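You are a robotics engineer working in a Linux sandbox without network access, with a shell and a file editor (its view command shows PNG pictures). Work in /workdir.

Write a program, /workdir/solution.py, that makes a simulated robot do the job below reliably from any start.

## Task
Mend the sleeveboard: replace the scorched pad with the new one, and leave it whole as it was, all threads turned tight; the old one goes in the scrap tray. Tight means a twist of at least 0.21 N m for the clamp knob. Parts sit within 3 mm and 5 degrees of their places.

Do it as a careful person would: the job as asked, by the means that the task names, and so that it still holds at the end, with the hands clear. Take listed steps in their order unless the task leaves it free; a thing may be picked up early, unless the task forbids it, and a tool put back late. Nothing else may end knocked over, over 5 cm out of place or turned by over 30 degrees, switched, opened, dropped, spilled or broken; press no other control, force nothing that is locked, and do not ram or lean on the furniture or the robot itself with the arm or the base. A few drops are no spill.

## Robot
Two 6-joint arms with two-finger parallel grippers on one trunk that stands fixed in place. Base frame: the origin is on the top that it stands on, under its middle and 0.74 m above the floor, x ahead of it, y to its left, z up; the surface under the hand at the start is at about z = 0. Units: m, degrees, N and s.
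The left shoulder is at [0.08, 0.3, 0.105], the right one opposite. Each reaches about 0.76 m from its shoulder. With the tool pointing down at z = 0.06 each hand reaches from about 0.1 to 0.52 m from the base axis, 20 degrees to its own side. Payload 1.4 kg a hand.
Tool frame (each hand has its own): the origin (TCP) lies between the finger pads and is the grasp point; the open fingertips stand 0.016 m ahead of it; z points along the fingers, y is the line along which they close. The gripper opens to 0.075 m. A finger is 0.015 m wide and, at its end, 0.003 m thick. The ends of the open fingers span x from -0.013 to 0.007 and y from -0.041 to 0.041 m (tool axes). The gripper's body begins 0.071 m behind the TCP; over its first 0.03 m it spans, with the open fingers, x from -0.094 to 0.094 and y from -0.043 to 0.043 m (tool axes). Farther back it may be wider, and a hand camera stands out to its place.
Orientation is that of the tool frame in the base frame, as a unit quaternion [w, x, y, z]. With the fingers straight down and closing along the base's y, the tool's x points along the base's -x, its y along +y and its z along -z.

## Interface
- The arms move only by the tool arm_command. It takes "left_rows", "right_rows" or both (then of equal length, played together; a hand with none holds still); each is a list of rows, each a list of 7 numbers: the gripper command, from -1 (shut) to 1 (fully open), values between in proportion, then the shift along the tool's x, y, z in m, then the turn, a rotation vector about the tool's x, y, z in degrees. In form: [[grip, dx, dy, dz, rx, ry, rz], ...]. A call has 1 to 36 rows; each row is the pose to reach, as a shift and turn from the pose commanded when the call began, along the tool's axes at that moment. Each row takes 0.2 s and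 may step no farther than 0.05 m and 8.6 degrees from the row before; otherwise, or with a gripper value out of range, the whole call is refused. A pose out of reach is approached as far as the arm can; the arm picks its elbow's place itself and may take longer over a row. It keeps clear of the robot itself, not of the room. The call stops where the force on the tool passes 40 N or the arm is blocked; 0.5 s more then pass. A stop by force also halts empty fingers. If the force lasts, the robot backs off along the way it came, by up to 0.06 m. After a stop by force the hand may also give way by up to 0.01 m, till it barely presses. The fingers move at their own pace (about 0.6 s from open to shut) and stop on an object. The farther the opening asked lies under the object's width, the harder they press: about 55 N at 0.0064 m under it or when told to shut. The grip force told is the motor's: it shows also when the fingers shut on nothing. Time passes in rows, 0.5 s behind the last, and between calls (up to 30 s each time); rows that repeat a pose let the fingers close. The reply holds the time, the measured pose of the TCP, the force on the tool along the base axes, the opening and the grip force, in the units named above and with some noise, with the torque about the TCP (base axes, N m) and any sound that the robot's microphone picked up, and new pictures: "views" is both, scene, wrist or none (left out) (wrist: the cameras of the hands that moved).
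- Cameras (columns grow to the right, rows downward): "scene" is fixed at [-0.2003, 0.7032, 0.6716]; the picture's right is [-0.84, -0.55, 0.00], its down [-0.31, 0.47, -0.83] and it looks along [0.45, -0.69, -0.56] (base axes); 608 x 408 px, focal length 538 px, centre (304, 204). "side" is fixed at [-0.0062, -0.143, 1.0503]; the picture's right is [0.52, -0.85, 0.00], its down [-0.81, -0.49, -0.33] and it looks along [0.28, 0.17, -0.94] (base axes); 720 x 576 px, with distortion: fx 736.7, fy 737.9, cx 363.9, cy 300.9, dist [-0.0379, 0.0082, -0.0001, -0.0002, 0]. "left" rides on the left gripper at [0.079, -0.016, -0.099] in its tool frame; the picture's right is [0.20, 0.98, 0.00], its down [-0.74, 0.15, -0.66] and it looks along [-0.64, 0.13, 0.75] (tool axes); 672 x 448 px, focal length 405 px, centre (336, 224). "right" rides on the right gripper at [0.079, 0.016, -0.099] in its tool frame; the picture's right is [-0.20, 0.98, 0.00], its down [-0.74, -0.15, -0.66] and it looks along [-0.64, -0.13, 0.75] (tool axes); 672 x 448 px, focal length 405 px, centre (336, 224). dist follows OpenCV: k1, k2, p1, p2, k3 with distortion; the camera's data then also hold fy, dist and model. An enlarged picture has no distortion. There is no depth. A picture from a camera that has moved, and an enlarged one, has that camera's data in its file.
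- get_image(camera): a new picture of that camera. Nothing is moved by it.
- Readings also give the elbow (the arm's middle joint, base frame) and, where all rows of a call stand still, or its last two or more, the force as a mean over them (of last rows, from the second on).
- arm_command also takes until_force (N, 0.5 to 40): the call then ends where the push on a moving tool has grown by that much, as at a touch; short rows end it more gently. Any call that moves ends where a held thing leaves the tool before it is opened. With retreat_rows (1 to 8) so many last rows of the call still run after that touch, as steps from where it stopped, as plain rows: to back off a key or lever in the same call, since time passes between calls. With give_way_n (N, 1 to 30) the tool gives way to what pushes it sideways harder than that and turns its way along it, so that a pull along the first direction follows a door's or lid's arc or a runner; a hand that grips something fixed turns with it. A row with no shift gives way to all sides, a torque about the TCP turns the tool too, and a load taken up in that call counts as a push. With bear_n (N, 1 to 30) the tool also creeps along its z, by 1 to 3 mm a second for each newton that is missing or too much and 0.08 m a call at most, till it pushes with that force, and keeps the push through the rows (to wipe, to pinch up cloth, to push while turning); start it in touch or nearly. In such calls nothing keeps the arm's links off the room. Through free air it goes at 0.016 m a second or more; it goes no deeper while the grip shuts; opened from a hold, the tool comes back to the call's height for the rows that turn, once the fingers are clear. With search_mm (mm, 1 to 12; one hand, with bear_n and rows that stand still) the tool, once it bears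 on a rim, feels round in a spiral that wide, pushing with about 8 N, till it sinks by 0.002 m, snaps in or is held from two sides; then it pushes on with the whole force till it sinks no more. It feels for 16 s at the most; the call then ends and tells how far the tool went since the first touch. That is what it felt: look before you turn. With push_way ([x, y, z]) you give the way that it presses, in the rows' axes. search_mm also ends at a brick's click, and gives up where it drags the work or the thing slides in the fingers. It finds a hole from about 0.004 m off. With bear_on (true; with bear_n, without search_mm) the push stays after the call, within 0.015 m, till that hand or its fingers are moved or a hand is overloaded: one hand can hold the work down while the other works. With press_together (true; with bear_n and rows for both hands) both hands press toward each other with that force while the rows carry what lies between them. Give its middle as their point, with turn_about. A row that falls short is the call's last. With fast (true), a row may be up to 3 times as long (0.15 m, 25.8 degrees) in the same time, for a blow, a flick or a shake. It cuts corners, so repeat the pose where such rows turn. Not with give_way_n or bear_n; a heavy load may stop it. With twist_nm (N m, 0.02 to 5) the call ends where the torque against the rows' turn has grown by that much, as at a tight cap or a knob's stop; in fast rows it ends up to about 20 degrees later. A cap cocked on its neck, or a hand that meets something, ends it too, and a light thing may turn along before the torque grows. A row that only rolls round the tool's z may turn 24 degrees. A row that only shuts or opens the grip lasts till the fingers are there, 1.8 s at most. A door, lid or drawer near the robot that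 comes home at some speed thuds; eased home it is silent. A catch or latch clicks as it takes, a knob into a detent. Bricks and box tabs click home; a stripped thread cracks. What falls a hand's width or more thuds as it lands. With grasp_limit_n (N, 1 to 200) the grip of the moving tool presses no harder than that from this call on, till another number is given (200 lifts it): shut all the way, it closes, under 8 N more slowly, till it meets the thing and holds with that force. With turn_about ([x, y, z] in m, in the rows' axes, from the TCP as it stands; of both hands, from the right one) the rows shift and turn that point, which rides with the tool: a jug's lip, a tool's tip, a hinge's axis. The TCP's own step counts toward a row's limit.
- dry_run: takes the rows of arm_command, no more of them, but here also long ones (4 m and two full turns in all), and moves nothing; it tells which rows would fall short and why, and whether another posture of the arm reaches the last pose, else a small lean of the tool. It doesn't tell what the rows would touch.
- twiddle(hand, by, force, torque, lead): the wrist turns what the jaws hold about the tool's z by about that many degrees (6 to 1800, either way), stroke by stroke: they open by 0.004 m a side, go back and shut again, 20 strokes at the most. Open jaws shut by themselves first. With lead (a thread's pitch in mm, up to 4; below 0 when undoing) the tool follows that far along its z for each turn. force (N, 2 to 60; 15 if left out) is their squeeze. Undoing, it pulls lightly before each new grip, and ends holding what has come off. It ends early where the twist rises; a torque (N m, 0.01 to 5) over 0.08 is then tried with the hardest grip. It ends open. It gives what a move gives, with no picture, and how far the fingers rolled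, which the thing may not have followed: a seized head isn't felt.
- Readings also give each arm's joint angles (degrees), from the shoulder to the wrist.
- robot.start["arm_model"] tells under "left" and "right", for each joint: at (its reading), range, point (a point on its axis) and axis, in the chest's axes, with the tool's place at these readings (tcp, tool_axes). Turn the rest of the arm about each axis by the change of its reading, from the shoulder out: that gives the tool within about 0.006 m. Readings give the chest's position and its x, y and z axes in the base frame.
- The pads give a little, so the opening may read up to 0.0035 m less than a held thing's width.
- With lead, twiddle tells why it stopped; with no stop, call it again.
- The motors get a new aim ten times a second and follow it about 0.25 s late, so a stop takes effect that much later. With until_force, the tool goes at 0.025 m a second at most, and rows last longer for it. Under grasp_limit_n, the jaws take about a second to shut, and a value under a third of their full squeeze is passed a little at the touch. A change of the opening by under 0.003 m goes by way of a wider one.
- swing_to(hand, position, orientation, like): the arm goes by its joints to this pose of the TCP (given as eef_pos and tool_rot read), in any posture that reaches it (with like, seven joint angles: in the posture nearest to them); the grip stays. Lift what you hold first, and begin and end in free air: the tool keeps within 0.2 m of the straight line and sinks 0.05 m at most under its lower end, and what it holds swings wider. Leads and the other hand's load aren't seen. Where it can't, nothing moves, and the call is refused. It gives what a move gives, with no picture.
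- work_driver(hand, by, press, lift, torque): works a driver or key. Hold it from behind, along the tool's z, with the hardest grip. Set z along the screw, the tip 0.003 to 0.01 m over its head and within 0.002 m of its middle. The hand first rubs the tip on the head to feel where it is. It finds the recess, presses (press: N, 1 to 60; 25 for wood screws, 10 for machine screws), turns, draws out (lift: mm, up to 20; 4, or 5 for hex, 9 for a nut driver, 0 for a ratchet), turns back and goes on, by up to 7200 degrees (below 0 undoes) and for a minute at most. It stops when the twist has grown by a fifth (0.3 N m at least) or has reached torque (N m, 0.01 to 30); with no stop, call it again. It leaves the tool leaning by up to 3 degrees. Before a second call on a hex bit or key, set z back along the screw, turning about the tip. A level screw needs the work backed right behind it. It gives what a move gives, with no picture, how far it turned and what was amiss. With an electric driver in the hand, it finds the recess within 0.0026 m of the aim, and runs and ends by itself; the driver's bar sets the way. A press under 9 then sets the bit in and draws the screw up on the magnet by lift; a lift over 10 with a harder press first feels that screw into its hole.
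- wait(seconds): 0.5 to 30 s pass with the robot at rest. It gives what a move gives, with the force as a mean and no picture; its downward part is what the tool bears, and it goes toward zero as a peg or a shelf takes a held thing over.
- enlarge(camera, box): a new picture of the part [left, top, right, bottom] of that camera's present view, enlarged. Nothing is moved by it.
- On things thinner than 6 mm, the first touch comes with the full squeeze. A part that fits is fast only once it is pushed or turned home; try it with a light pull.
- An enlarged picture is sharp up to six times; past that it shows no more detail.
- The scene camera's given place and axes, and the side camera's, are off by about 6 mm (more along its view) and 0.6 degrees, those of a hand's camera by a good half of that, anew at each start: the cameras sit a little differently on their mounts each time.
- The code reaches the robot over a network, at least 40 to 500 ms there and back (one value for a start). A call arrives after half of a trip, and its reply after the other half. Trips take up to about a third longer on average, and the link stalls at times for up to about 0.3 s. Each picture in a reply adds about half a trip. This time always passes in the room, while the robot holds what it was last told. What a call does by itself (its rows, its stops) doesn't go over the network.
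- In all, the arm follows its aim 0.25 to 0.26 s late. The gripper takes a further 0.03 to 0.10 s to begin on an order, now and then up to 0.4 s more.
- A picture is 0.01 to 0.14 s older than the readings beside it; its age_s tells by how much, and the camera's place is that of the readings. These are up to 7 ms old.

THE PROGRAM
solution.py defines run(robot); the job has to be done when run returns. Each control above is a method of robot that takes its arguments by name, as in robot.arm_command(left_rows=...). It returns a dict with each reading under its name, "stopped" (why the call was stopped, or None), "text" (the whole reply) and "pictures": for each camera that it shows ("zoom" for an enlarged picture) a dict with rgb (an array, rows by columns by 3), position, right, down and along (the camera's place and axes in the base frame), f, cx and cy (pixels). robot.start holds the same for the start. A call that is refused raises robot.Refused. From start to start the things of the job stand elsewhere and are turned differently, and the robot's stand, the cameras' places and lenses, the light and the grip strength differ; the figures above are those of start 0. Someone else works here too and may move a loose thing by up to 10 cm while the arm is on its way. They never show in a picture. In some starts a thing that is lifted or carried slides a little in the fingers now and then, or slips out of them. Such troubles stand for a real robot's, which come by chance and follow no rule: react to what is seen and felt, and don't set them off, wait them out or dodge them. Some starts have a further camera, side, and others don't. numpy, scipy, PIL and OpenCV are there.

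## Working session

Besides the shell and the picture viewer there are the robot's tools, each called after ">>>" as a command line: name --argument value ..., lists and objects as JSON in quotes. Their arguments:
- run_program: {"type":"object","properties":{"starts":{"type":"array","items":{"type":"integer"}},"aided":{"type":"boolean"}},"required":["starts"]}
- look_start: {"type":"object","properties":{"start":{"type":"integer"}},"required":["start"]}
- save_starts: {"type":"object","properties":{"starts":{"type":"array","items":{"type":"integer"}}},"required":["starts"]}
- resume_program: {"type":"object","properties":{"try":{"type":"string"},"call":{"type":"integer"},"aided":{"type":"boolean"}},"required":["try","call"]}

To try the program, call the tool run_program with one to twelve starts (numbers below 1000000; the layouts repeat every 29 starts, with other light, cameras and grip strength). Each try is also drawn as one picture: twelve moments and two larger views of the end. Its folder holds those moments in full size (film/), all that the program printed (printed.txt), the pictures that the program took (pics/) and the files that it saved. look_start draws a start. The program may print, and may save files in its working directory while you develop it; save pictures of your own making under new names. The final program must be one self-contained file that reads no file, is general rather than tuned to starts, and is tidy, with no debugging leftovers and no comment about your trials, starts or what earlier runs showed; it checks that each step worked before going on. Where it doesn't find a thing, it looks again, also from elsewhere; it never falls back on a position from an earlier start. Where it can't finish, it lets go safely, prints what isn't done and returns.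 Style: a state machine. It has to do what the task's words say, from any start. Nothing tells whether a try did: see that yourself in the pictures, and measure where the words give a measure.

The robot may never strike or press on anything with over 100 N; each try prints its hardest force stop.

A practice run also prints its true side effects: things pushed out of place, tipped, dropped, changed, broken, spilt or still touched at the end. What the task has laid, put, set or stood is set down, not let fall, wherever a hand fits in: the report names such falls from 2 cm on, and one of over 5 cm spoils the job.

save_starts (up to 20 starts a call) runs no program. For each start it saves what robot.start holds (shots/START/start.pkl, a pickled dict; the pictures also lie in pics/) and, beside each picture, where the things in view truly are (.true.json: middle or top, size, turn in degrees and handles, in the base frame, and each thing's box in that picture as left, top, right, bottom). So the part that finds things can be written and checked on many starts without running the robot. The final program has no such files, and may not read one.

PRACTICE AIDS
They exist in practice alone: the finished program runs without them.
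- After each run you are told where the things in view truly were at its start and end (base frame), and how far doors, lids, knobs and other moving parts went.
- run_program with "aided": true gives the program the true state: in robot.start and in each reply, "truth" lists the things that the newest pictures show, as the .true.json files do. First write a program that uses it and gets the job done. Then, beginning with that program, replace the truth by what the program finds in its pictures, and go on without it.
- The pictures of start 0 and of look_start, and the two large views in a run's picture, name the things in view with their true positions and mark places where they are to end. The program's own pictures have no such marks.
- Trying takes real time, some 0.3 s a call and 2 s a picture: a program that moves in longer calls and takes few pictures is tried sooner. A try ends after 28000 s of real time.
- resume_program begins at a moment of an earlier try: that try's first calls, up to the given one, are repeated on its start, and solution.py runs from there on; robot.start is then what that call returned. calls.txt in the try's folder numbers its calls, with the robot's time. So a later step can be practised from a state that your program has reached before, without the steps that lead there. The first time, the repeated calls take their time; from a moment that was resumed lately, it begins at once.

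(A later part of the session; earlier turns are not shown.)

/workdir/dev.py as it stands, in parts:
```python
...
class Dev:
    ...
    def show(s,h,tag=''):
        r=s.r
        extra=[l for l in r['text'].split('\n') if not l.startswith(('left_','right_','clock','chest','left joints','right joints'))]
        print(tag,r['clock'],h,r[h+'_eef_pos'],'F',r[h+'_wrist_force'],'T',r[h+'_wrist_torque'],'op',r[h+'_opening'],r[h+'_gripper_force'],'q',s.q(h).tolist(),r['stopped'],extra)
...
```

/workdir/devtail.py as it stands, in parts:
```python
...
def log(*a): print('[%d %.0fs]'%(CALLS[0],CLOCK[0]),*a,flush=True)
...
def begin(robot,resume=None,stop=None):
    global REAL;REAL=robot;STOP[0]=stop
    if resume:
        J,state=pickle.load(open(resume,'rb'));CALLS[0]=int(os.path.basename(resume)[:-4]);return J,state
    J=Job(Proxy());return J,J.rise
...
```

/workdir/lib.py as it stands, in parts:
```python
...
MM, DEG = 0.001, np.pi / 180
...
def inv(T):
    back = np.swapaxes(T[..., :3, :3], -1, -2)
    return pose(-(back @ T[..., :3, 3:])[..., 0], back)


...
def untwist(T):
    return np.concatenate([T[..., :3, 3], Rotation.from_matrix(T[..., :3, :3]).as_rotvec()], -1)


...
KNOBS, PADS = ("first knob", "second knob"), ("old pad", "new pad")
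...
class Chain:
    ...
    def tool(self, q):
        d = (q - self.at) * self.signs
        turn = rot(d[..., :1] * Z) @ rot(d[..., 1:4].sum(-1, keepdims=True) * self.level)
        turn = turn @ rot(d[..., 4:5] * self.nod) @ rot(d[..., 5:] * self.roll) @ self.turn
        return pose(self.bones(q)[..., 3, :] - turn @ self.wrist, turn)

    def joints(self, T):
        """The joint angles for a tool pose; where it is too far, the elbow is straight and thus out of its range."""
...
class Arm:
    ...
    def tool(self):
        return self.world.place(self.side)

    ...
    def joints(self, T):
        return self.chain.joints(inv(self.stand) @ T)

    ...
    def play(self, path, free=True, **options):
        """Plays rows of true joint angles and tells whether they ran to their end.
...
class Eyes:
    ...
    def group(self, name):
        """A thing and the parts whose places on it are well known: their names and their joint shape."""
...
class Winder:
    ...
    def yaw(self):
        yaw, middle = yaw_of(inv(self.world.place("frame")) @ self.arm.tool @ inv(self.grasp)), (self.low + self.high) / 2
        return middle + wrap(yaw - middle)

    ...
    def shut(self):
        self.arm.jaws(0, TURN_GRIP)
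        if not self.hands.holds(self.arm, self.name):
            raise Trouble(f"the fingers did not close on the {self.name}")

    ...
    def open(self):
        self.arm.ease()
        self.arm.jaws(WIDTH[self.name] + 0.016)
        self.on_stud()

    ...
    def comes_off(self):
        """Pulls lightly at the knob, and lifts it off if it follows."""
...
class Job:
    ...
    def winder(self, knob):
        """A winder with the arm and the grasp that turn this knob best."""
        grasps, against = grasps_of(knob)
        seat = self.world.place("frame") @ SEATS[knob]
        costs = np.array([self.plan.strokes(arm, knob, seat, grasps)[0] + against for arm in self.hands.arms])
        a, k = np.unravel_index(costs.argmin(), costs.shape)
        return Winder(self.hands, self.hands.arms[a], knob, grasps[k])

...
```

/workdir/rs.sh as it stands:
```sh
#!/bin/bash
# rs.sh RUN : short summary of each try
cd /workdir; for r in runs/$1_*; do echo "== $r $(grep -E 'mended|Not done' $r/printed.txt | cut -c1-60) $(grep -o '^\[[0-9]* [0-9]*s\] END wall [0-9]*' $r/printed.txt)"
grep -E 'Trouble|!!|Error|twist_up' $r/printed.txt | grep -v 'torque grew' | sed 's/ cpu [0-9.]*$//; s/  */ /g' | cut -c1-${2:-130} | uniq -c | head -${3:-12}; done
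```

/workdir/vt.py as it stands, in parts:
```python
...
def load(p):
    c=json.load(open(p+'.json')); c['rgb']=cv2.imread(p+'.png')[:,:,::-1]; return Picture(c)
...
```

```bash
cd /workdir && ./rs.sh 018 150 8 | cut -c1-170
```

```text
== runs/018_start102 The sleeveboard is mended. [982 1930s] END wall 2575
      1 Trouble: the right hand does not get to its place.
      1 Trouble: something is in the way under the second knob.
      1 [745 1365s] twist_up True yaw 310 T [0.19, 0.34, 0.38, 0.45, 0.44, 0.46, 0.49, 0.56, 0.66]
      1 [834 1612s] !! stopped in row 8 (right hand): the force on the tool passed its limit at 40 N (the readings are from after the stop); the commanded pos
      1 Trouble: the second knob does not turn: stopped in row 8 (right hand): the force on the tool passed its limit at 40 N (the readings are from after the
      1 [857 1668s] !! stopped in row 14 (right hand): the held thing left the tool; the commanded pose is now the measured one ] | right joints allow a turn 
      1 Trouble: the second knob does not turn: stopped in row 14 (right hand): the held thing left the tool; the commanded pose is now the measured one.
      1 [886 1742s] !! stopped in row 14 (right hand): the held thing left the tool; the commanded pose is now the measured one ] | right joints allow a turn 
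== runs/018_start103 The sleeveboard is mended. [784 1470s] END wall 2127
      2 Trouble: the hand cannot put the new pad down as it holds it.
      1 Trouble: the left hand does not get to its place.
      1 [684 1230s] twist_up True yaw 465 T [0.04, 0.11, -0.03, -0.02, 0.18, 0.31, 0.49, 0.54, 0.51]
      1 [761 1426s] twist_up True yaw 405 T [-0.07, -0.09, 0.33, 0.0, 0.05, 0.28, 0.5, 0.67, 0.72]
== runs/018_start104 The sleeveboard is mended. [830 1630s] END wall 2420
      1 [369 755s] !! None ] | left joints allow a turn about the tool's z of: [0.0, 0.0] | chest position: [0.0001, 0.0001, 0.1049] | chest axes: [[1.0, 0.0,
      4 Trouble: the left hand does not get to its place.
      1 Trouble: the plate is not seen where it was.
      1 [721 1384s] twist_up True yaw 492 T [0.13, -0.1, 0.07, 0.1, 0.4, 0.44, 0.48, 0.54, 0.56]
      1 [808 1595s] twist_up True yaw 517 T [0.17, 0.26, 0.28, 0.35, 0.36, 0.4, 0.46, 0.51, 0.6]
== runs/018_start105 The sleeveboard is mended. [782 1771s] END wall 2439
      1 Trouble: the left hand does not get to its place.
      1 Trouble: the hand cannot put the new pad down as it holds it.
      1 [684 1497s] twist_up True yaw 456 T [0.31, 0.36, 0.33, 0.46, 0.38, 0.44, 0.49, 0.57, 0.54]
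      1 [759 1723s] twist_up True yaw 468 T [-0.02, 0.05, 0.25, 0.38, 0.52, 0.44, 0.48, 0.54, 0.56]
== runs/018_start88 The sleeveboard is mended. [1199 2281s] END wall 2839
      1 [270 602s] !! stopped in row 9 (right hand): the held thing left the tool; the commanded pose is now the measured one ] | right joints allow a turn ab
      1 Trouble: the right hand could not be lifted: stopped in row 9 (right hand): the held thing left the tool; the commanded pose is now the measured one.
      1 Trouble: the left hand does not get to its place.
      1 Trouble: the hand cannot put the new pad down as it holds it.
      1 [461 906s] !! stopped in row 14 (left hand): the held thing left the tool; the commanded pose is now the measured one ] | left joints allow a turn abo
      1 Trouble: the left hand could not be lifted: stopped in row 14 (left hand): the held thing left the tool; the commanded pose is now the measured one.
      1 Trouble: the left hand does not get to its place.
      1 Trouble: the hand cannot put the new pad down as it holds it.
== runs/018_start91 The sleeveboard is mended. [718 1433s] END wall 2129
      1 [619 1247s] twist_up True yaw 440 T [0.22, 0.26, 0.29, 0.35, 0.43, 0.4, 0.46, 0.61, 0.56]
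      1 [695 1397s] twist_up True yaw 461 T [-0.08, 0.19, 0.25, 0.31, 0.33, 0.37, 0.42, 0.53, 0.57]
== runs/018_start93 The sleeveboard is mended. [727 1412s] END wall 2083
      1 [628 1222s] twist_up True yaw 421 T [0.33, 0.35, 0.39, 0.39, 0.43, 0.52, 0.49, 0.58, 0.59]
      1 [705 1374s] twist_up True yaw 368 T [0.08, -0.06, -0.03, 0.18, 0.38, 0.43, 0.45, 0.54, 0.51]
== runs/018_start94 Not done: the old pad is not in its place; the new pad is no [623 1466s] END wall 1917
      1 [271 690s] !! stopped in row 10 (right hand): the held thing left the tool; the commanded pose is now the measured one ] | right joints allow a turn a
      1 Trouble: the second knob does not turn: stopped in row 10 (right hand): the held thing left the tool; the commanded pose is now the measured one.
      1 [298 748s] !! stopped in row 13 (right hand): the held thing left the tool; the commanded pose is now the measured one ] | right joints allow a turn a
      1 Trouble: the second knob does not turn: stopped in row 13 (right hand): the held thing left the tool; the commanded pose is now the measured one.
      1 [328 811s] !! stopped in row 13 (right hand): the held thing left the tool; the commanded pose is now the measured one ] | right joints allow a turn a
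      1 Trouble: the second knob does not turn: stopped in row 13 (right hand): the held thing left the tool; the commanded pose is now the measured one.
      1 [348 857s] !! stopped in row 10 (right hand): the held thing left the tool; the commanded pose is now the measured one ] | right joints allow a turn a
      1 Trouble: the second knob does not turn: stopped in row 10 (right hand): the held thing left the tool; the commanded pose is now the measured one.
== runs/018_start95 The sleeveboard is mended. [721 1296s] END wall 1923
      1 [624 1114s] twist_up True yaw 373 T [0.02, 0.12, -0.04, 0.02, 0.25, 0.42, 0.48, 0.56, 0.64]
      1 [699 1258s] twist_up True yaw 345 T [0.02, 0.17, 0.4, 0.44, 0.48, 0.52, 0.47, 0.62, 0.58]
== runs/018_start97 The sleeveboard is mended. [733 1522s] END wall 2311
      1 [630 1300s] twist_up True yaw 599 T [0.28, 0.29, 0.32, 0.37, 0.35, 0.47, 0.49, 0.56, 0.56]
      1 [709 1482s] twist_up True yaw 546 T [-0.04, 0.18, 0.26, 0.35, 0.35, 0.39, 0.45, 0.52, 0.59]
== runs/018_start98 Not done: the new pad is not in its place; the plate is not  [807 1357s] END wall 1800
      1 Trouble: the left hand does not get to its place.
      1 Trouble: the hand cannot put the new pad down as it holds it.
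      1 [444 814s] !! None ] | left joints allow a turn about the tool's z of: [30.0, -30.0] | chest position: [-0.0, -0.0001, 0.1049] | chest axes: [[1.0, 0.
      1 [445 814s] !! None ] | left joints allow a turn about the tool's z of: [10.0, -30.0] | chest position: [-0.0, -0.0001, 0.1049] | chest axes: [[1.0, 0.
      1 Trouble: the left hand does not get to its place.
      1 [500 890s] !! None | left joints allow a turn about the tool's z of: [80.0, -10.0] | chest position: [-0.0, -0.0001, 0.1049] | chest axes: [[1.0, 0.0,
      2 Trouble: the left hand does not get to its place.
      1 Trouble: the hand cannot put the new pad down as it holds it.
== runs/018_start99 The sleeveboard is mended. [833 1535s] END wall 2250
      1 Trouble: something is in the way under the old pad.
      1 [721 1338s] twist_up True yaw 509 T [-0.01, 0.2, 0.26, 0.31, 0.4, 0.41, 0.44, 0.55, 0.56]
      1 [810 1503s] twist_up True yaw 561 T [0.0, 0.01, 0.19, 0.35, 0.39, 0.45, 0.48, 0.53, 0.66]
```

```bash
cd /workdir && grep -v '^$' runs/018_start94/printed.txt | grep -n 'left the tool' | head -3 | cut -c1-200; n=$(grep -v '^$' runs/018_start94/printed.txt | grep -n 'left the tool' | head -1 | cut -d: -f1); grep -v '^$' runs/018_start94/printed.txt | sed -n "$((n-45)),$((n+40))p" | sed 's/ cpu [0-9.]*$//; s/  */ /g' | cut -c1-190
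```

```text
213:[271 690s]    !! stopped in row 10 (right hand): the held thing left the tool; the commanded pose is now the measured one ] | right joints allow a turn about the tool's z of: [110.0, -140.0] | che
215:Trouble: the second knob does not turn: stopped in row 10 (right hand): the held thing left the tool; the commanded pose is now the measured one.
229:[298 748s]    !! stopped in row 13 (right hand): the held thing left the tool; the commanded pose is now the measured one ] | right joints allow a turn about the tool's z of: [150.0, -100.0] | che
[212 559s] measure rise 1.58 true [0.009, 0.124]
[218 571s] jaws right 31.0
[219 575s] swing True yaw 586 (345..590) rise 2.41 off [-0.5 1. -0.6] F [0.9 6.6 2.8] T [-0.32 0.18 -0.53]
[221 578s] jaws right 47.0
[222 582s] swing True yaw 345 (345..590) rise 2.41 off [-0.7 1.2 -1.3] F [3. 0.3 1.4] T [ 0.02 -0.01 0.01]
[224 583s] track right frame True 0.87/129 0.87/129 moved 1.7mm 0.2deg err -11.9 -3.1 0.5 yaw 0.4 tilt 0.1/0 0.5s
[224 583s] track right second knob True 0.86/58 moved 0.0mm 0.0deg err -12.0 -2.4 0.9 yaw 0.0 tilt 0.1/0 0.1s
[224 583s] measure rise 2.41 true [0.009, 0.124]
[228 592s] jaws right 29.7
[229 597s] swing True yaw 586 (345..590) rise 3.24 off [-0.1 0.6 -1.7] F [0.3 5. 3.1] T [-0.32 0. -0.49]
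[231 600s] jaws right 46.8
[232 603s] swing True yaw 346 (345..590) rise 3.24 off [-1.3 -0.1 -0.2] F [2.6 0.4 1.5] T [ 0. -0.01 -0.01]
[234 605s] track right frame True 0.88/122 0.89/122 moved 2.1mm 0.3deg err -11.9 -3.1 0.5 yaw 0.4 tilt 0.1/0 0.3s
[234 605s] track right second knob True 0.81/58 moved 0.2mm 0.0deg err -12.0 -2.4 0.9 yaw 0.0 tilt 0.1/0 0.0s
[234 605s] measure rise 3.37 true [0.009, 0.125]
[235 608s] jaws right 30.3
[236 613s] swing True yaw 586 (345..590) rise 4.20 off [-0.3 1. 0.7] F [-1.2 6.1 2.4] T [-0.32 0.15 -0.4 ]
[238 616s] jaws right 46.9
[239 620s] swing True yaw 345 (345..590) rise 4.20 off [ 0.2 -0.3 0. ] F [1.5 1.6 1.7] T [0.01 0. 0.04]
[241 621s] track right frame True 0.89/127 0.89/127 moved 1.5mm 0.2deg err -11.9 -3.1 0.5 yaw 0.4 tilt 0.1/0 0.4s
[241 621s] track right second knob True 0.80/58 moved 0.2mm 0.0deg err -12.0 -2.4 0.8 yaw 0.0 tilt 0.1/0 0.1s
[241 621s] measure rise 4.28 true [0.009, 0.126]
[243 626s] jaws right 31.2
[244 631s] swing True yaw 586 (345..590) rise 5.12 off [0.1 0.8 0.1] F [-2.3 6. -0.2] T [-0.36 0.07 -0.52]
[246 633s] jaws right 47.0
[247 637s] swing True yaw 345 (345..590) rise 5.12 off [-0.6 -1.4 0.4] F [3. 1.2 3.1] T [0. 0.05 0.02]
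[249 639s] track right frame True 0.89/122 0.90/123 moved 1.5mm 0.2deg err -11.9 -3.1 0.5 yaw 0.4 tilt 0.1/0 0.5s
[249 639s] track right second knob True 0.76/58 moved 0.1mm 0.0deg err -12.0 -2.5 0.5 yaw 0.0 tilt 0.1/0 0.1s
[249 639s] measure rise 5.04 true [0.009, 0.127]
[251 644s] jaws right 30.0
[252 649s] swing True yaw 586 (345..590) rise 5.88 off [-1.1 0.4 0.8] F [-1.6 6.3 1.2] T [-0.31 0.01 -0.51]
[254 651s] jaws right 46.6
[255 655s] swing True yaw 345 (345..590) rise 5.88 off [-0.3 0.3 0.5] F [3.4 1.2 2.1] T [ 0.03 -0.03 0.04]
[257 657s] track right frame True 0.88/126 0.88/125 moved 1.5mm 0.2deg err -11.9 -3.1 0.5 yaw 0.4 tilt 0.1/0 0.5s
[257 657s] track right second knob True 0.76/57 moved 0.1mm 0.0deg err -12.0 -2.5 0.2 yaw 0.0 tilt 0.1/0 0.1s
[257 657s] measure rise 5.76 true [0.009, 0.128]
[258 660s] jaws right 30.6
[259 665s] swing True yaw 585 (345..590) rise 6.59 off [ 0.2 1.1 -1.3] F [-0.5 4.7 0.9] T [-0.04 -0.02 -0.48]
[262 670s] comes_off False F [1.6 1.7 1.3]
[264 673s] jaws right 47.4
[265 677s] swing True yaw 345 (345..590) rise 6.59 off [ 0. 1.2 -1.1] F [2.7 0.3 1.4] T [ 0.02 -0.02 0.03]
[267 678s] track right frame True 0.85/131 0.86/131 0.77/105 moved 1.1mm 0.1deg err -11.9 -3.1 0.5 yaw 0.4 tilt 0.1/0 3.0s
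[267 678s] track right second knob True 0.74/58 moved 0.2mm 0.0deg err -12.0 -2.5 0.9 yaw 0.0 tilt 0.1/0 0.1s
[267 678s] measure rise 6.45 true [0.009, 0.128]
[270 687s] jaws right 30.9
[271 690s] !! stopped in row 10 (right hand): the held thing left the tool; the commanded pose is now the measured one ] | right joints allow a turn about the tool's z of: [110.0, -140.0] | 
[271 690s] swing False yaw 451 (345..590) rise 6.82 off [-24.6 3.1 1.1] F [ 1.3 -0.4 -0.5] T [ 0.07 -0.03 0.08]
Trouble: the second knob does not turn: stopped in row 10 (right hand): the held thing left the tool; the commanded pose is now the measured one.
[271 690s] STATE recover wall 1150
[276 697s] jaws right 75.0
[277 700s] STATE choose wall 1157
[277 700s] STATE undo_knob ['second knob'] wall 1157
[278 702s] jaws right 46.9
[283 714s] travel right to [ 258. -156. 165.] off 0.7
[285 716s] track right frame True 0.82/111 0.82/108 0.82/108 moved 0.4mm 0.2deg err -11.9 -3.1 0.5 yaw 0.4 tilt 0.1/0 2.9s
[285 716s] track right second knob True 0.81/57 moved 0.6mm 0.1deg err -11.9 -2.5 0.7 yaw 0.0 tilt 0.1/0 0.1s
[291 730s] lower right left -2.1 side [0. 0.] F [-0.2 0.5 2.3]
[296 737s] track right frame True 0.77/187 0.78/187 0.78/186 moved 1.9mm 0.2deg err -11.9 -3.2 0.5 yaw 0.4 tilt 0.1/0 4.6s
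[296 737s] track right second knob True 0.74/57 moved 0.3mm 0.0deg err -11.8 -2.4 0.8 yaw 0.0 tilt 0.1/0 0.1s
[296 737s] measure rise 6.32 true [0.009, 0.128]
[297 744s] jaws right 30.7
[298 748s] !! stopped in row 13 (right hand): the held thing left the tool; the commanded pose is now the measured one ] | right joints allow a turn about the tool's z of: [150.0, -100.0] | 
[298 748s] swing False yaw 494 (345..585) rise 6.83 off [-23.1 2.5 2.2] F [0. 2.1 0.5] T [ 0.02 -0.05 0.08]
Trouble: the second knob does not turn: stopped in row 13 (right hand): the held thing left the tool; the commanded pose is now the measured one.
[298 748s] STATE recover wall 1203
[303 755s] jaws right 74.9
[304 758s] STATE choose wall 1212
[304 758s] STATE undo_knob ['second knob'] wall 1212
[305 760s] jaws right 46.9
[311 775s] travel right to [ 258. -156. 165.] off 0.7
[313 777s] track right frame True 0.79/113 0.80/111 0.81/114 moved 0.9mm 0.2deg err -11.9 -2.1 0.5 yaw 0.4 tilt 0.1/0 3.3s
[313 777s] track right second knob True 0.81/57 moved 0.6mm 0.0deg err -11.9 -2.5 0.7 yaw 0.0 tilt 0.1/0 0.0s
[318 790s] lower right left -1.0 side [-0. -0.2] F [1.6 2.7 0.5]
[326 801s] track right frame True 0.76/185 0.77/185 0.77/185 moved 2.0mm 0.3deg err -11.9 -2.2 0.5 yaw 0.4 tilt 0.1/0 3.8s
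[326 801s] track right second knob True 0.72/58 moved 0.4mm 0.0deg err -11.8 -2.4 0.8 yaw 0.0 tilt 0.1/0 0.1s
[326 801s] measure rise 6.32 true [0.009, 0.128]
[327 808s] jaws right 30.7
[328 811s] !! stopped in row 13 (right hand): the held thing left the tool; the commanded pose is now the measured one ] | right joints allow a turn about the tool's z of: [150.0, -100.0] | 
[328 811s] swing False yaw 494 (345..585) rise 6.84 off [-23. 0. 1.2] F [-1.9 -2.5 -3.5] T [0.07 0.01 0.06]
Trouble: the second knob does not turn: stopped in row 13 (right hand): the held thing left the tool; the commanded pose is now the measured one.
[328 811s] STATE recover wall 1254
[333 819s] jaws right 74.9
[334 821s] STATE choose wall 1263
[334 821s] STATE undo_knob ['second knob'] wall 1263
[335 823s] jaws right 46.9
[336 829s] travel right to [ 258. -156. 165.] off 0.9
```

```bash
cd /workdir && cat > t28.py <<'E'
import sys,pickle,numpy as np
np.set_printoptions(precision=1,suppress=True,linewidth=200)
S=pickle.load(open(sys.argv[1]+'/sends.pkl','rb'));D=np.pi/180
for s in S:
    if s['call'] in map(int,sys.argv[2:]):
        print('call',s['call'],s['side'],s['o'],s['ok'],s['caller'][-4:]);print(' q0  ',s['q0']/D);print(' aim0',s['aim0']/D)
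        print(s['aims']/D if len(s['aims'])<25 else s['aims'][[0,-1]]/D);print(' q   ',s['q']/D,s['F'],s['T'])
E
python t28.py runs/018_start94 259 271 298; grep -E '^ *(259|270|271|272|298) ' runs/018_start94/calls.txt | cut -c1-400; head -3 runs/018_start94/calls.txt | cut -c1-300
```

```text
call 259 right {'fast': True} True ['turn', 'g', 'swing', 'play']
 q0   [ 26.4 -10.4 110.4  75.6  90.  110.9]
 aim0 [ 26.7 -10.8 110.5  76.   90.2 111.2]
[[  25.5   -7.7  107.8   75.2   90.3   96.9]
 [  26.6   -5.6  105.9   74.9   90.3   83.5]
 [  27.4   -3.5  104.1   74.7   90.3   70.6]
 [  28.5   -1.7  102.3   74.7   90.3   58.2]
 [  30.    -0.2  100.8   74.7   90.3   46. ]
 [  31.7    1.    99.5   74.7   90.3   34.1]
 [  33.6    1.8   98.7   74.7   90.3   22.4]
 [  35.6    2.2   98.2   75.3   90.3   10.8]
 [  37.6    1.2   98.3   75.3   90.3   -0.8]
 [  39.6    0.7   99.6   75.3   90.3  -12.4]
 [  41.5   -0.2  100.5   75.3   89.6  -24.2]
 [  43.1   -1.5  101.8   75.3   89.6  -36.1]
 [  44.6   -3.1  103.3   75.3   89.6  -48.3]
 [  45.6   -5.   105.1   75.4   89.6  -60.9]
 [  46.3   -7.   106.9   75.6   89.6  -73.8]
 [  46.4   -9.2  108.8   75.9   89.6  -87.3]
 [  45.   -11.3  110.6   76.3   89.6 -101.4]
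 [  43.9  -13.3  112.2   76.7   89.6 -116.1]
 [  43.9  -13.3  112.2   76.7   89.6 -116.1]]
 q    [  44.2  -13.   111.8   76.    89.4 -111.6] [-0.5  4.7  0.9] [-0.  -0.  -0.5]
call 271 right {'fast': True} False ['turn', 'g', 'swing', 'play']
 q0   [ 26.  -10.5 110.4  75.7  90.1 110.9]
 aim0 [ 25.8 -10.9 110.7  75.6  90.4 111.2]
[[  25.5   -7.8  108.    75.3   90.4   97. ]
 [  26.7   -5.7  106.1   75.    90.4   83.6]
 [  27.4   -3.7  104.2   74.9   90.4   70.8]
 [  28.6   -1.8  102.5   74.8   90.3   58.3]
 [  30.1   -0.3  100.9   74.8   90.3   46.1]
 [  31.8    0.9   99.7   74.8   90.3   34.2]
 [  33.7    1.8   98.8   74.8   90.3   22.5]
 [  35.7    2.1   98.4   75.4   90.3   10.9]
 [  37.7    2.1   98.4   75.4   89.6   -0.7]
 [  39.7    0.6   99.8   75.4   89.6  -12.4]
 [  41.5   -0.3  100.7   75.4   89.6  -24.1]
 [  43.2   -1.6  102.    75.4   89.6  -36.1]
 [  44.6   -3.2  103.6   75.4   89.6  -48.3]
 [  45.7   -5.1  105.3   75.5   89.6  -60.8]
 [  46.3   -7.1  107.2   75.7   89.6  -73.8]
 [  46.5   -9.3  109.1   76.    89.6  -87.3]
 [  45.1  -11.4  110.9   76.3   89.6 -101.4]
 [  44.   -13.4  112.5   76.8   89.6 -116.1]
 [  44.   -13.4  112.5   76.8   89.6 -116.1]]
 q    [35.3  1.8 98.2 69.8 90.5 13.8] [ 1.3 -0.4 -0.5] [ 0.1 -0.   0.1]
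call 298 right {'fast': True} False ['turn', 'g', 'swing', 'play']
 q0   [ 26.5 -10.4 110.3  75.6  89.8 110.6]
 aim0 [ 27.3  -9.6 110.3  74.5  89.4 110.9]
[[  26.    -7.3  107.8   74.2   90.2   96.6]
 [  27.1   -5.2  105.9   74.    90.2   83.5]
 [  27.8   -3.2  104.    73.8   90.2   70.9]
 [  28.9   -1.4  102.3   73.7   90.2   58.7]
 [  30.4    0.1  100.8   73.7   90.2   46.8]
 [  32.     1.3   99.5   73.7   90.2   35.1]
 [  33.9    2.2   98.6   73.8   90.2   23.6]
 [  35.8    2.6   98.2   74.3   90.2   12.2]
 [  37.8    2.6   98.1   74.3   90.2    0.9]
 [  39.7    1.3   99.3   74.3   90.2  -10.5]
 [  41.6    0.5  100.1   74.3   89.4  -22. ]
 [  43.3   -0.7  101.3   74.3   89.4  -33.6]
 [  44.7   -2.2  102.8   74.4   89.4  -45.5]
 [  45.9   -4.   104.4   74.5   89.4  -57.7]
 [  46.6   -6.   106.3   74.6   89.4  -70.3]
 [  46.9   -8.1  108.1   74.9   89.4  -83.3]
 [  45.8  -10.2  109.9   75.2   89.4  -96.9]
 [  45.   -12.2  111.5   75.6   89.4 -111. ]
 [  45.   -12.2  111.5   75.6   89.4 -111. ]]
 q    [ 42.    0.1 100.1  70.6  86.8 -22.4] [0.  2.1 0.5] [ 0.  -0.1  0.1]
259 664.8 s arm_command
270 687.2 s arm_command
271 690.1 s arm_command
272 691.6 s wait
298 748.0 s arm_command
1 3.0 s arm_command
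2 5.1 s arm_command
3 7.7 s arm_command
```

```bash
cd /workdir && show(){ grep -v '^$' $1/printed.txt | awk -v a=$2 -v b=$3 '{ if (match($0,/^\[[0-9]+/)) c=substr($0,2,RLENGTH-1)+0; if (c>=a && c<=b) print }' | sed 's/ cpu [0-9.]*$//; s/  */ /g' | cut -c1-${4:-170}; }; declare -f show > show.sh; show runs/018_start102 752 905 | grep -v 'track right frame True' | grep -v jaws
```

```text
[754 1388s] travel left to [240. 426. 187.] off 1.2
[762 1406s] travel right to [262. 19. 163.] off 0.8
[764 1407s] track right second knob True 0.78/56 moved 1.1mm 0.0deg err 1.6 -5.8 -0.2 yaw 0.0 tilt 0.2/0 0.1s
[770 1425s] lower right left 1.0 side [-0.1 -0.2] F [2.2 2.5 0.2]
[772 1426s] track right second knob True 0.68/59 moved 0.5mm 0.0deg err 1.7 -5.7 0.2 yaw 0.0 tilt 0.2/0 0.1s
[772 1426s] measure rise 6.55 true [0.122, 0.128]
[774 1442s] swing True yaw 386 (385..620) rise 5.73 off [ 1.9 -1.1 -0.5] F [4. 1.2 0.6] T [0.06 0.04 0.08]
[777 1447s] swing True yaw 620 (385..620) rise 5.73 off [-1.4 0.1 -0.3] F [1.3 4.7 1.2] T [ 0. 0.07 -0.02]
[779 1448s] track right second knob True 0.66/58 moved 0.2mm 0.0deg err 1.8 -5.7 0.6 yaw 0.0 tilt 0.2/0 0.0s
[779 1448s] measure rise 5.90 true [0.122, 0.127]
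[781 1464s] swing True yaw 386 (385..620) rise 5.09 off [ 2. -1.2 -0.2] F [3.4 2.1 1.6] T [0.09 0.01 0.09]
[784 1469s] swing True yaw 620 (385..620) rise 5.09 off [ 1. 0.1 -0.2] F [-1.3 -0.5 -0.3] T [-0.01 0.02 -0.08]
[786 1470s] track right second knob True 0.71/59 moved 0.2mm 0.0deg err 1.8 -5.8 0.8 yaw 0.0 tilt 0.2/0 0.1s
[786 1470s] measure rise 5.16 true [0.122, 0.126]
[789 1488s] swing True yaw 386 (385..620) rise 4.34 off [ 0.9 -1.4 -0.5] F [2.5 1.5 1. ] T [ 0.15 -0.13 0.06]
[792 1492s] swing True yaw 620 (385..620) rise 4.34 off [0.8 0.7 0.6] F [0.2 4.6 1.5] T [-0.05 0.01 -0.07]
[794 1494s] track right second knob True 0.69/60 moved 0.2mm 0.0deg err 1.8 -5.7 1.2 yaw 0.0 tilt 0.2/0 0.1s
[794 1494s] measure rise 4.50 true [0.122, 0.125]
[797 1512s] swing True yaw 386 (385..620) rise 3.68 off [ 1.5 -1.1 0.2] F [3.7 2.9 1.1] T [0.01 0.14 0.08]
[800 1517s] swing True yaw 620 (385..620) rise 3.68 off [-0.1 -0.6 -1.1] F [-0.3 2.8 -0.2] T [ 0. 0. -0.08]
[802 1518s] track right second knob True 0.70/59 moved 0.0mm 0.0deg err 1.8 -5.7 1.4 yaw 0.0 tilt 0.2/0 0.1s
[802 1518s] measure rise 3.70 true [0.122, 0.124]
[805 1535s] swing True yaw 386 (385..620) rise 2.88 off [ 2.2 -1.3 0.9] F [2.8 2. 0.2] T [ 0.28 -0.15 0.09]
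[808 1540s] swing True yaw 620 (385..620) rise 2.88 off [ 0.5 -1. 0.4] F [1.5 4.5 0.8] T [ 0. 0. -0.05]
[810 1541s] track right second knob True 0.69/59 moved 0.1mm 0.0deg err 1.8 -5.7 1.6 yaw 0.0 tilt 0.2/0 0.1s
[810 1541s] measure rise 2.94 true [0.122, 0.123]
[813 1558s] swing True yaw 386 (385..620) rise 2.13 off [ 1.5 -1.2 1.3] F [2.1 1.4 0.8] T [ 0.27 -0.21 0.07]
[816 1563s] swing True yaw 620 (385..620) rise 2.13 off [ 0.3 0.7 -1.9] F [1.1 3. 1.6] T [-0.03 0.02 -0.05]
[818 1564s] track right second knob True 0.65/58 moved 0.2mm 0.0deg err 1.9 -5.8 0.8 yaw 0.0 tilt 0.2/0 0.1s
[818 1564s] measure rise 2.07 true [0.122, 0.123]
[822 1584s] swing True yaw 389 (385..620) rise 1.26 off [ 0.5 -1.4 -0.4] F [5.2 2.9 2.5] T [-0.12 0.15 0.55]
[825 1589s] swing True yaw 620 (385..620) rise 1.26 off [-1.9 -1.3 1.4] F [1.6 4.2 1.6] T [-0.08 0.01 -0.03]
[827 1590s] track right second knob True 0.65/59 moved 0.2mm 0.0deg err 1.9 -5.7 1.0 yaw 0.0 tilt 0.2/0 0.1s
[827 1590s] measure rise 1.35 true [0.122, 0.122]
[834 1612s] !! stopped in row 8 (right hand): the force on the tool passed its limit at 40 N (the readings are from after the stop); the commanded pose is now the measure
[834 1612s] swing False yaw 537 (385..620) rise 1.06 off [13. 2. -1.3] F [0.9 4.1 4.5] T [ 0.43 -0.46 0.11]
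Trouble: the second knob does not turn: stopped in row 8 (right hand): the force on the tool passed its limit at 40 N (the readings are from after the stop); the commande
[834 1612s] STATE recover wall 2319
[840 1620s] STATE choose wall 2327
[840 1620s] STATE tighten_knob ['second knob'] wall 2327
[845 1630s] travel right to [262. 19. 160.] off 0.5
[847 1631s] track right second knob True 0.80/56 moved 0.1mm 0.0deg err 1.8 -5.7 1.1 yaw 0.0 tilt 0.2/0 0.1s
[853 1651s] lower right left 0.4 side [ 0.3 -0.7] F [0.2 0.6 0.9]
[855 1652s] track right second knob True 0.64/58 moved 0.1mm 0.0deg err 1.8 -5.7 1.1 yaw 0.0 tilt 0.2/0 0.1s
[855 1652s] measure rise 1.36 true [0.122, 0.122]
[857 1668s] !! stopped in row 14 (right hand): the held thing left the tool; the commanded pose is now the measured one ] | right joints allow a turn about the tool's z o
[857 1668s] swing False yaw 455 (385..620) rise 0.79 off [20.4 4.4 -4.1] F [-1.2 -0.8 -2. ] T [ 0.04 0.05 -0.07]
Trouble: the second knob does not turn: stopped in row 14 (right hand): the held thing left the tool; the commanded pose is now the measured one.
[857 1668s] STATE recover wall 2375
[863 1675s] STATE choose wall 2379
[863 1675s] STATE tighten_knob ['second knob'] wall 2379
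[868 1686s] travel right to [262. 19. 160.] off 0.6
[870 1688s] track right second knob True 0.65/56 moved 0.7mm 0.1deg err 2.1 -4.7 1.4 yaw 0.0 tilt 0.2/0 0.1s
[874 1704s] travel right to [270. 31. 160.] off 0.6
[876 1705s] track right second knob True 0.84/56 moved 0.1mm 0.0deg err 2.4 -4.8 1.4 yaw 0.0 tilt 0.2/0 0.1s
[881 1724s] lower right left 0.2 side [-0.7 -1.6] F [2.7 3.8 1.5]
[884 1726s] track right second knob True 0.66/58 moved 0.2mm 0.0deg err 2.7 -4.9 1.4 yaw 0.0 tilt 0.2/0 0.1s
[884 1726s] measure rise 1.68 true [0.122, 0.122]
[886 1742s] !! stopped in row 14 (right hand): the held thing left the tool; the commanded pose is now the measured one ] | right joints allow a turn about the tool's z o
[886 1742s] swing False yaw 459 (385..620) rise 1.12 off [ 4.5 15.4 -7. ] F [-4.2 -7.9 -4.9] T [ 0.13 -0.02 -0.06]
Trouble: the second knob does not turn: stopped in row 14 (right hand): the held thing left the tool; the commanded pose is now the measured one.
[886 1742s] STATE recover wall 2442
[892 1750s] STATE choose wall 2446
[892 1750s] STATE tighten_knob ['second knob'] wall 2446
Trouble: the right hand does not get to its place.
[900 1765s] STATE recover wall 2452
[904 1769s] STATE choose wall 2453
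[904 1769s] STATE tighten_knob ['second knob'] wall 2453
```

```bash
cd /workdir
cat > solution.py <<'E'
import sys; sys.path.insert(0,'/workdir')
import devtail
from devtail import *
def run(robot):
    J,state=devtail.begin(robot,'/workdir/runs/018_start94/st/277.pkl')
    w=J.winder(KNOBS[1]);a=w.arm
    w.begin(w.low);w.shut()
    for k in range(30):
        y=w.yaw()+7*DEG
        if y>w.high: break
        ok=a.play(a.joints(w.tool(np.array([y]),w.rise)),free=False)
        tr=''
        if k%3==0:
            J.robot.get_image(camera='right');tr=[(t['centre'],t.get('yaw'),t.get('tilt')) for t in TRUTH.get('clamp knob',[]) if t['centre'][2]>.1]
        log(ok,'yaw %.0f'%(w.yaw()/DEG),(untwist(inv(w.tool(w.yaw(),w.rise))@a.tool)[:3]*1e3).round(1),a.force,a.torque,'%.1f'%(a.opening*1e3),tr)
        if not ok or np.linalg.norm(untwist(inv(w.tool(w.yaw(),w.rise))@a.tool)[:2])>0.008: break
    log(w.comes_off())
E
```

```text
(no output)
```

>>> resume_program --try "018_start94" --call 277 --aided true

```text
start 94: the program ran to its end; ended at 802 s after 63 calls; force stops 0; side effects: sleeve knob1 is still touched; picture: runs/019_start94/film.png
truly, at the start (base frame, m): sleeveboard frame middle [0.21, -0.039, 0.06], turned -63.0 degrees; new pad middle [0.42, 0.182, 0.008], turned -108.0 degrees; clamp plate middle [0.256, -0.128, 0.107], turned -63.0 degrees; clamp knob middle [0.242, -0.102, 0.122], turned -63.0 degrees; clamp knob middle [0.27, -0.155, 0.122], turned -63.0 degrees; scorched pad middle [0.211, -0.042, 0.093], turned -63.0 degrees; scrap tray top [0.402, -0.266, 0.004], turned -92.0 degrees; scrap tray middle [0.402, -0.266, 0.013], turned -92.0 degrees; sleeveboard leaflet middle [0.624, -0.111, 0.133], turned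 -86.0 degrees; insulating board middle [0.414, -0.584, 0.014], turned -90.0 degrees; mica sheet middle [0.336, -0.593, 0.014], turned -90.0 degrees; plate rest middle [0.373, -0.611, 0.006], turned -90.0 degrees; heating element middle [0.492, -0.593, 0.045], turned -90.0 degrees; pressure plate middle [0.258, -0.584, 0.021], turned -90.0 degrees
truly, at the end (base frame, m): sleeveboard frame middle [0.21, -0.039, 0.06], turned -63.0 degrees; new pad middle [0.42, 0.182, 0.008], turned -108.0 degrees; clamp plate middle [0.256, -0.129, 0.107], turned -63.0 degrees; clamp knob middle [0.332, -0.027, 0.009], turned 40.0 degrees; clamp knob middle [0.268, -0.153, 0.136], turned -144.0 degrees; scorched pad middle [0.211, -0.042, 0.093], turned -63.0 degrees; scrap tray top [0.402, -0.266, 0.004], turned -92.0 degrees; scrap tray middle [0.402, -0.266, 0.013], turned -92.0 degrees; sleeveboard leaflet middle [0.624, -0.111, 0.133], turned -86.0 degrees
, 0)]
[304 754s] True yaw 373 [1.2 0.2 1.1] [-3.5  0.5  0.2] [ 0.01  0.04 -0.49] 29.1 
[305 755s] True yaw 376 [0.8 0.1 1. ] [-2.5 -0.1  0.6] [ 0.12 -0.08 -0.57] 29.4 
[307 757s] True yaw 379 [0.5 0.3 1.1] [-3.2 -2.7  0. ] [ 0.06 -0.06 -0.7 ] 30.0 [([0.27, -0.155, 0.128], 62.0, 0)]
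[308 759s] True yaw 386 [0.5 0.3 1. ] [-2.  -1.4  1.1] [ 0.09 -0.01 -0.04] 30.0 
[309 760s] True yaw 392 [ 1.  -0.5  1.1] [-1.4 -1.6  0.5] [ 0.06  0.   -0.06] 30.0 
[311 762s] True yaw 399 [ 0.9 -0.1  1.1] [-1.8 -1.7 -0.2] [ 0.07 -0.03 -0.04] 30.0 [([0.27, -0.155, 0.129], 82.0, 1)]
[312 764s] True yaw 406 [ 0.6 -0.2  0.9] [-1.4 -2.  -0.2] [ 0.04 -0.03 -0.05] 30.0 
[313 766s] True yaw 412 [ 0.8 -0.2  1. ] [-1.3 -1.8 -0.5] [ 0.06  0.02 -0.02] 30.0 
[315 767s] True yaw 419 [ 1.3 -0.2  1.1] [ 2.  -0.4  1.5] [ 0.    0.07 -0.04] 30.0 [([0.27, -0.155, 0.128], 102.0, 0)]
[316 769s] True yaw 426 [ 1.2 -0.4  0.9] [-2.  -1.5 -0.1] [ 0.06 -0.01 -0.07] 30.0 
[317 771s] True yaw 432 [ 1.4 -0.1  1.1] [-2.  -2.1  0.2] [-0.01 -0.02 -0.05] 30.0 
[319 772s] True yaw 439 [1.2 0.4 1.3] [-2.2 -2.5  0.8] [ 0.02  0.   -0.07] 30.0 [([0.27, -0.155, 0.128], 122.0, 1)]
[320 774s] True yaw 445 [1.3 0.5 1.1] [-1.1 -1.7 -1. ] [ 0.05 -0.01 -0.05] 30.0 
[321 776s] True yaw 452 [1.2 0.5 1.1] [-1.8 -1.7 -0.9] [ 0.01  0.02 -0.03] 30.0 
[323 777s] True yaw 459 [0.9 0.9 1. ] [-0.4 -1.7  0. ] [-0.02  0.08 -0.03] 30.0 [([0.27, -0.155, 0.128], 142.0, 0)]
[324 780s] True yaw 466 [0.5 1.3 1.1] [ 0.  -2.4 -0.1] [-0.01  0.   -0.04] 30.0 
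[325 781s] True yaw 472 [0.1 0.6 0.4] [ 2.7 -0.1  0.3] [-0.02  0.02 -0.02] 30.0 
[327 782s] True yaw 479 [0.8 1.5 0.8] [3.7 1.9 3. ] [-0.05  0.09 -0.03] 30.0 [([0.27, -0.155, 0.128], 162.0, 0)]
[328 784s] True yaw 486 [0.3 0.5 0.8] [3.4 2.5 4.2] [-0.06  0.09 -0.04] 30.0 
[329 786s] True yaw 493 [0.8 1.2 0.7] [0.9 0.6 1.1] [ 0.   -0.05 -0.07] 30.0 
[331 788s] True yaw 500 [0.6 0.7 0.5] [2.9 1.8 3.3] [-0.04  0.11 -0.03] 30.0 [([0.27, -0.155, 0.128], -177.0, 0)]
[332 790s] True yaw 507 [0.8 0.3 0.5] [2.4 2.4 3.2] [-0.04  0.1  -0.01] 30.0 
[333 791s] True yaw 513 [0.2 1.  0.5] [3.6 1.8 2.4] [-0.02  0.02 -0.03] 30.0 
[335 793s] True yaw 520 [0.4 0.6 0.4] [2.9 0.7 1. ] [ 0.01  0.01 -0.02] 30.0 [([0.27, -0.155, 0.128], -157.0, 0)]
[336 795s] True yaw 527 [0.  0.5 0.3] [2.7 1.  2.6] [ 0.03  0.04 -0.03] 30.0 
[337 796s] True yaw 533 [-0.3  0.7  0.4] [ 1.4 -0.5  0.7] [-0.02 -0.07 -0.04] 30.0 
[340 802s]   jaws right 29.6 cpu 0.0
[340 802s]   comes_off True F [ 0.  -0.5 -0.9] cpu 0.0
[340 802s] True
```

```bash
cd /workdir && grep -v '^$' runs/019_start94/printed.txt | cut -c1-170 | head -24
```

```text
[278 702s]   jaws right 47.2 cpu 0.0
[285 718s]   travel right to [ 258. -156.  165.] off 0.8 cpu 0.2
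[287 719s]   track right frame True 0.79/109 0.80/107 0.80/107 moved 0.8mm 0.2deg err -11.9 -3.1 0.5 yaw 0.4 tilt 0.1/0 3.4s
[287 719s]   track right second knob True 0.83/57 moved 0.6mm 0.1deg err -11.9 -2.5 0.8 yaw 0.0 tilt 0.1/0 0.0s
[292 733s]   lower right left 0.7 side [-0.4 -0.9] F [ 1.8 -0.3  1.5] cpu 0.0
[296 737s]   track right frame True 0.78/183 0.78/183 0.79/183 moved 2.0mm 0.3deg err -11.9 -3.2 0.5 yaw 0.4 tilt 0.1/0 4.2s
[296 737s]   track right second knob True 0.73/58 moved 0.4mm 0.0deg err -11.8 -2.4 0.9 yaw 0.0 tilt 0.1/0 0.1s
[296 737s]   measure rise 6.47 true [0.009, 0.128] cpu 4.4
[297 744s]   jaws right 30.8 cpu 0.0
[299 746s] True yaw 352 [-0.   0.3  0.6] [-4.   0.5 -0.4] [ 0.02 -0.26 -0.07] 30.8 [([0.27, -0.155, 0.128], 58.0, 0)]
[300 748s] True yaw 357 [0.4 0.3 0.7] [-3.5  0.1 -0.7] [ 0.01 -0.06 -0.2 ] 30.7 
[301 750s] True yaw 364 [0.8 0.3 1.1] [-3.2 -0.5 -0.2] [ 0.09 -0.15 -0.2 ] 30.0 
[303 752s] True yaw 369 [1.1 0.1 1. ] [-1.5  0.7 -0.1] [ 0.02 -0.13 -0.37] 29.5 [([0.27, -0.155, 0.128], 62.0, 0)]
[304 754s] True yaw 373 [1.2 0.2 1.1] [-3.5  0.5  0.2] [ 0.01  0.04 -0.49] 29.1 
[305 755s] True yaw 376 [0.8 0.1 1. ] [-2.5 -0.1  0.6] [ 0.12 -0.08 -0.57] 29.4 
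[307 757s] True yaw 379 [0.5 0.3 1.1] [-3.2 -2.7  0. ] [ 0.06 -0.06 -0.7 ] 30.0 [([0.27, -0.155, 0.128], 62.0, 0)]
[308 759s] True yaw 386 [0.5 0.3 1. ] [-2.  -1.4  1.1] [ 0.09 -0.01 -0.04] 30.0 
[309 760s] True yaw 392 [ 1.  -0.5  1.1] [-1.4 -1.6  0.5] [ 0.06  0.   -0.06] 30.0 
[311 762s] True yaw 399 [ 0.9 -0.1  1.1] [-1.8 -1.7 -0.2] [ 0.07 -0.03 -0.04] 30.0 [([0.27, -0.155, 0.129], 82.0, 1)]
[312 764s] True yaw 406 [ 0.6 -0.2  0.9] [-1.4 -2.  -0.2] [ 0.04 -0.03 -0.05] 30.0 
[313 766s] True yaw 412 [ 0.8 -0.2  1. ] [-1.3 -1.8 -0.5] [ 0.06  0.02 -0.02] 30.0 
[315 767s] True yaw 419 [ 1.3 -0.2  1.1] [ 2.  -0.4  1.5] [ 0.    0.07 -0.04] 30.0 [([0.27, -0.155, 0.128], 102.0, 0)]
[316 769s] True yaw 426 [ 1.2 -0.4  0.9] [-2.  -1.5 -0.1] [ 0.06 -0.01 -0.07] 30.0 
[317 771s] True yaw 432 [ 1.4 -0.1  1.1] [-2.  -2.1  0.2] [-0.01 -0.02 -0.05] 30.0 
```

```bash
cd /workdir
grep -h 'END wall' runs/018_*/printed.txt | sed 's/array//g; s/  */ /g' | cut -c1-140
cat > t29.py <<'E'
import sys,pickle,numpy as np,re,glob
np.set_printoptions(precision=1,suppress=True,linewidth=200)
D=np.pi/180
for r in sorted(glob.glob('runs/%s_*'%sys.argv[1])):
    L=[l for l in open(r+'/printed.txt') if l.strip()]
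    calls=[int(re.match(r'\[(\d+)',L[i+1]).group(1)) for i,l in enumerate(L) if 'does not get to its place' in l]
    S=pickle.load(open(r+'/sends.pkl','rb'))
    for c in calls[:3]:
        s=[s for s in S if s['call']<=c][-1]
        print(r[9:],c,s['side'],s['held'],[x for x in s['caller'] if x not in('g','play','straight')],'q',s['q']/D,'aim-q',(s['aims'][-1]-s['q'])/D,'F',s['F'])
E
python t29.py 018
```

```text
[982 1930s] END wall 2575 [([ 2. , -0. , -0.5, -2.8, -2.3, -1.3]), ([-2.3, 0.9, -0.2, 5.5, 1.6, -1.8])]
[784 1470s] END wall 2127 [([-0.1, 0.7, -0.3, -0.7, 0. , 0.6]), ([-0.1, 0.1, 0.1, -1.3, -0.7, -0.3])]
[830 1630s] END wall 2420 [([ 0.7, 0.6, -0.1, -1.9, -0.7, -1.2]), ([-0.6, 0.7, 0.4, 0.4, 0.9, -2.7])]
[782 1771s] END wall 2439 [([-1.4, 0.6, -0.1, 3.7, -1.6, 3.6]), ([-0.1, 0.7, -0.3, 1.2, -3.5, 0.8])]
[1199 2281s] END wall 2839 [([-0.3, 0.5, 0.3, 0.8, -0.5, 2.1]), ([-0.2, 0.8, 0.2, 0.5, -0.5, 0.6])]
[718 1433s] END wall 2129 [([ 1.3, 0.9, -0.7, -0.8, 0.8, 1.2]), ([-0.7, 0.4, 0.5, 2. , 1. , -1.2])]
[727 1412s] END wall 2083 [([-0.4, 0.5, 0.4, -0.8, -1. , -2.2]), ([-0.8, 1. , -0.5, 0. , -3.1, 4.7])]
[623 1466s] END wall 1917 [([-0.1, 0.4, 1. , 3. , -0.7, 3.8]), ([-0. , 0.4, 0.7, 3.5, -0.6, -6.3])]
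[721 1296s] END wall 1923 [([-0.5, 0.8, -0.6, 1.1, 1.3, -1.5]), ([ 0.9, 0.1, -0.4, -1.4, 1.2, 3. ])]
[733 1522s] END wall 2311 [([ 1.5, 0.4, -0.2, -4. , -1.6, 0.4]), ([-1.8, 1.2, -0. , 2.4, 1.9, 2.3])]
[807 1357s] END wall 1800 [([ 0.2, 0.2, 1.1, 1.3, 2. , -1.8]), ([ 0.2, 0.5, 0. , 0.9, -0.4, 6. ])]
[833 1535s] END wall 2250 [([ 0.1, 0.7, 0.2, -2.6, -0.3, 0.8]), ([-0.7, 0.9, -0.3, -1.2, -1.8, -1.7])]
start102 6 right None ['step', 'rise', 'rise', 'reach'] q [ 0.4 21.3 67.4 83.9 89.6  0.6] aim-q [0.1 0.4 0.4 3.  0.  0.1] F [0.8 0.5 0.5]
start102 900 right None ['go', 'travel', 'reach'] q [  64.2   22.4   66.8   84.4   84.6 -114.4] aim-q [-0.2  0.3 -0.7  3.3 -0.1 -0.5] F [-1.5 -4.  -2.4]
start102 920 right None ['go', 'travel', 'reach'] q [  64.3   29.4   57.3   84.1   84.6 -114.9] aim-q [-0.5 -1.  -0.2  3.6 -0.4  0.5] F [-0.2 -0.5 -2. ]
start103 429 left new pad ['step', 'fit_part', 'slip_on', 'reach'] q [ 69.6  37.6  47.5  79.5  84.1 -16.4] aim-q [ 0.2  0.1 -0.5  0.2  0.2 -0.1] F [ 2.1 -5.9  2.8]
start104 372 left new pad ['go', 'travel', 'reach'] q [ 79.9  24.7  63.8  77.1  83.2 -29.6] aim-q [ 0.7 -2.   4.7 -2.1 -2.5  2.1] F [ 1.6 -5.   2.1]
start104 379 left new pad ['go', 'travel', 'reach'] q [ 79.7  24.4  65.   76.4  82.2 -28.8] aim-q [ 0.1 -2.3  5.1 -2.4 -2.5  1.9] F [ 0.9 -4.3  1.5]
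start104 407 left None ['rest', 'travel', 'reach'] q [-30.5  -3.2  93.1  85.8  88.1   6.2] aim-q [-2.3 -0.7  3.9 -0.8  2.8 -2. ] F [ 0.2 -0.5  0.4]
start105 379 left new pad ['step', 'fit_part', 'slip_on', 'reach'] q [ 83.9  37.7  46.1  87.2  91.5 -14.2] aim-q [ 0.3  0.9 -0.2  0.5  0.5  0.2] F [ 0.2 -0.3  2.5]
start88 413 left new pad ['step', 'fit_part', 'slip_on', 'reach'] q [ 69.   49.6  26.   85.7  81.8 -30.5] aim-q [-0.2  2.5 -4.5  2.   0.6 -0.2] F [-3.5  8.4 -4.1]
start88 503 left new pad ['step', 'fit_part', 'slip_on', 'reach'] q [ 68.9  47.7  28.8  86.2  81.6 -30.5] aim-q [-0.4  1.6 -3.6  1.5  0.8 -0.5] F [-1.7  0.3 -2. ]
start88 650 left new pad ['step', 'fit_part', 'slip_on', 'reach'] q [ 69.   49.2  26.1  86.9  81.6 -29.8] aim-q [-0.2  1.  -2.4  0.8 -0.1 -0.6] F [-1.8  4.7 -3.2]
start98 397 left new pad ['step', 'fit_part', 'slip_on', 'reach'] q [ 63.3  37.   47.7  87.6  86.3 -32.6] aim-q [ 0.4 -1.   0.8  0.1  0.8  0.4] F [ 2.9 -4.3  0.2]
start98 446 left new pad ['go', 'travel', 'reach'] q [ 66.4  20.4  70.6  78.8  84.5 -29.7] aim-q [ 0.1 -0.2  1.9 -0.6 -1.4  1. ] F [-0.9  2.6 -2.4]
start98 501 left new pad ['step', 'fit_part', 'slip_on', 'reach'] q [ 63.1  37.4  49.4  87.6  87.4 -32.2] aim-q [-0.2  0.1 -0.3  0.1 -0.2 -0.5] F [-1.7  3.9 -3. ]
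```

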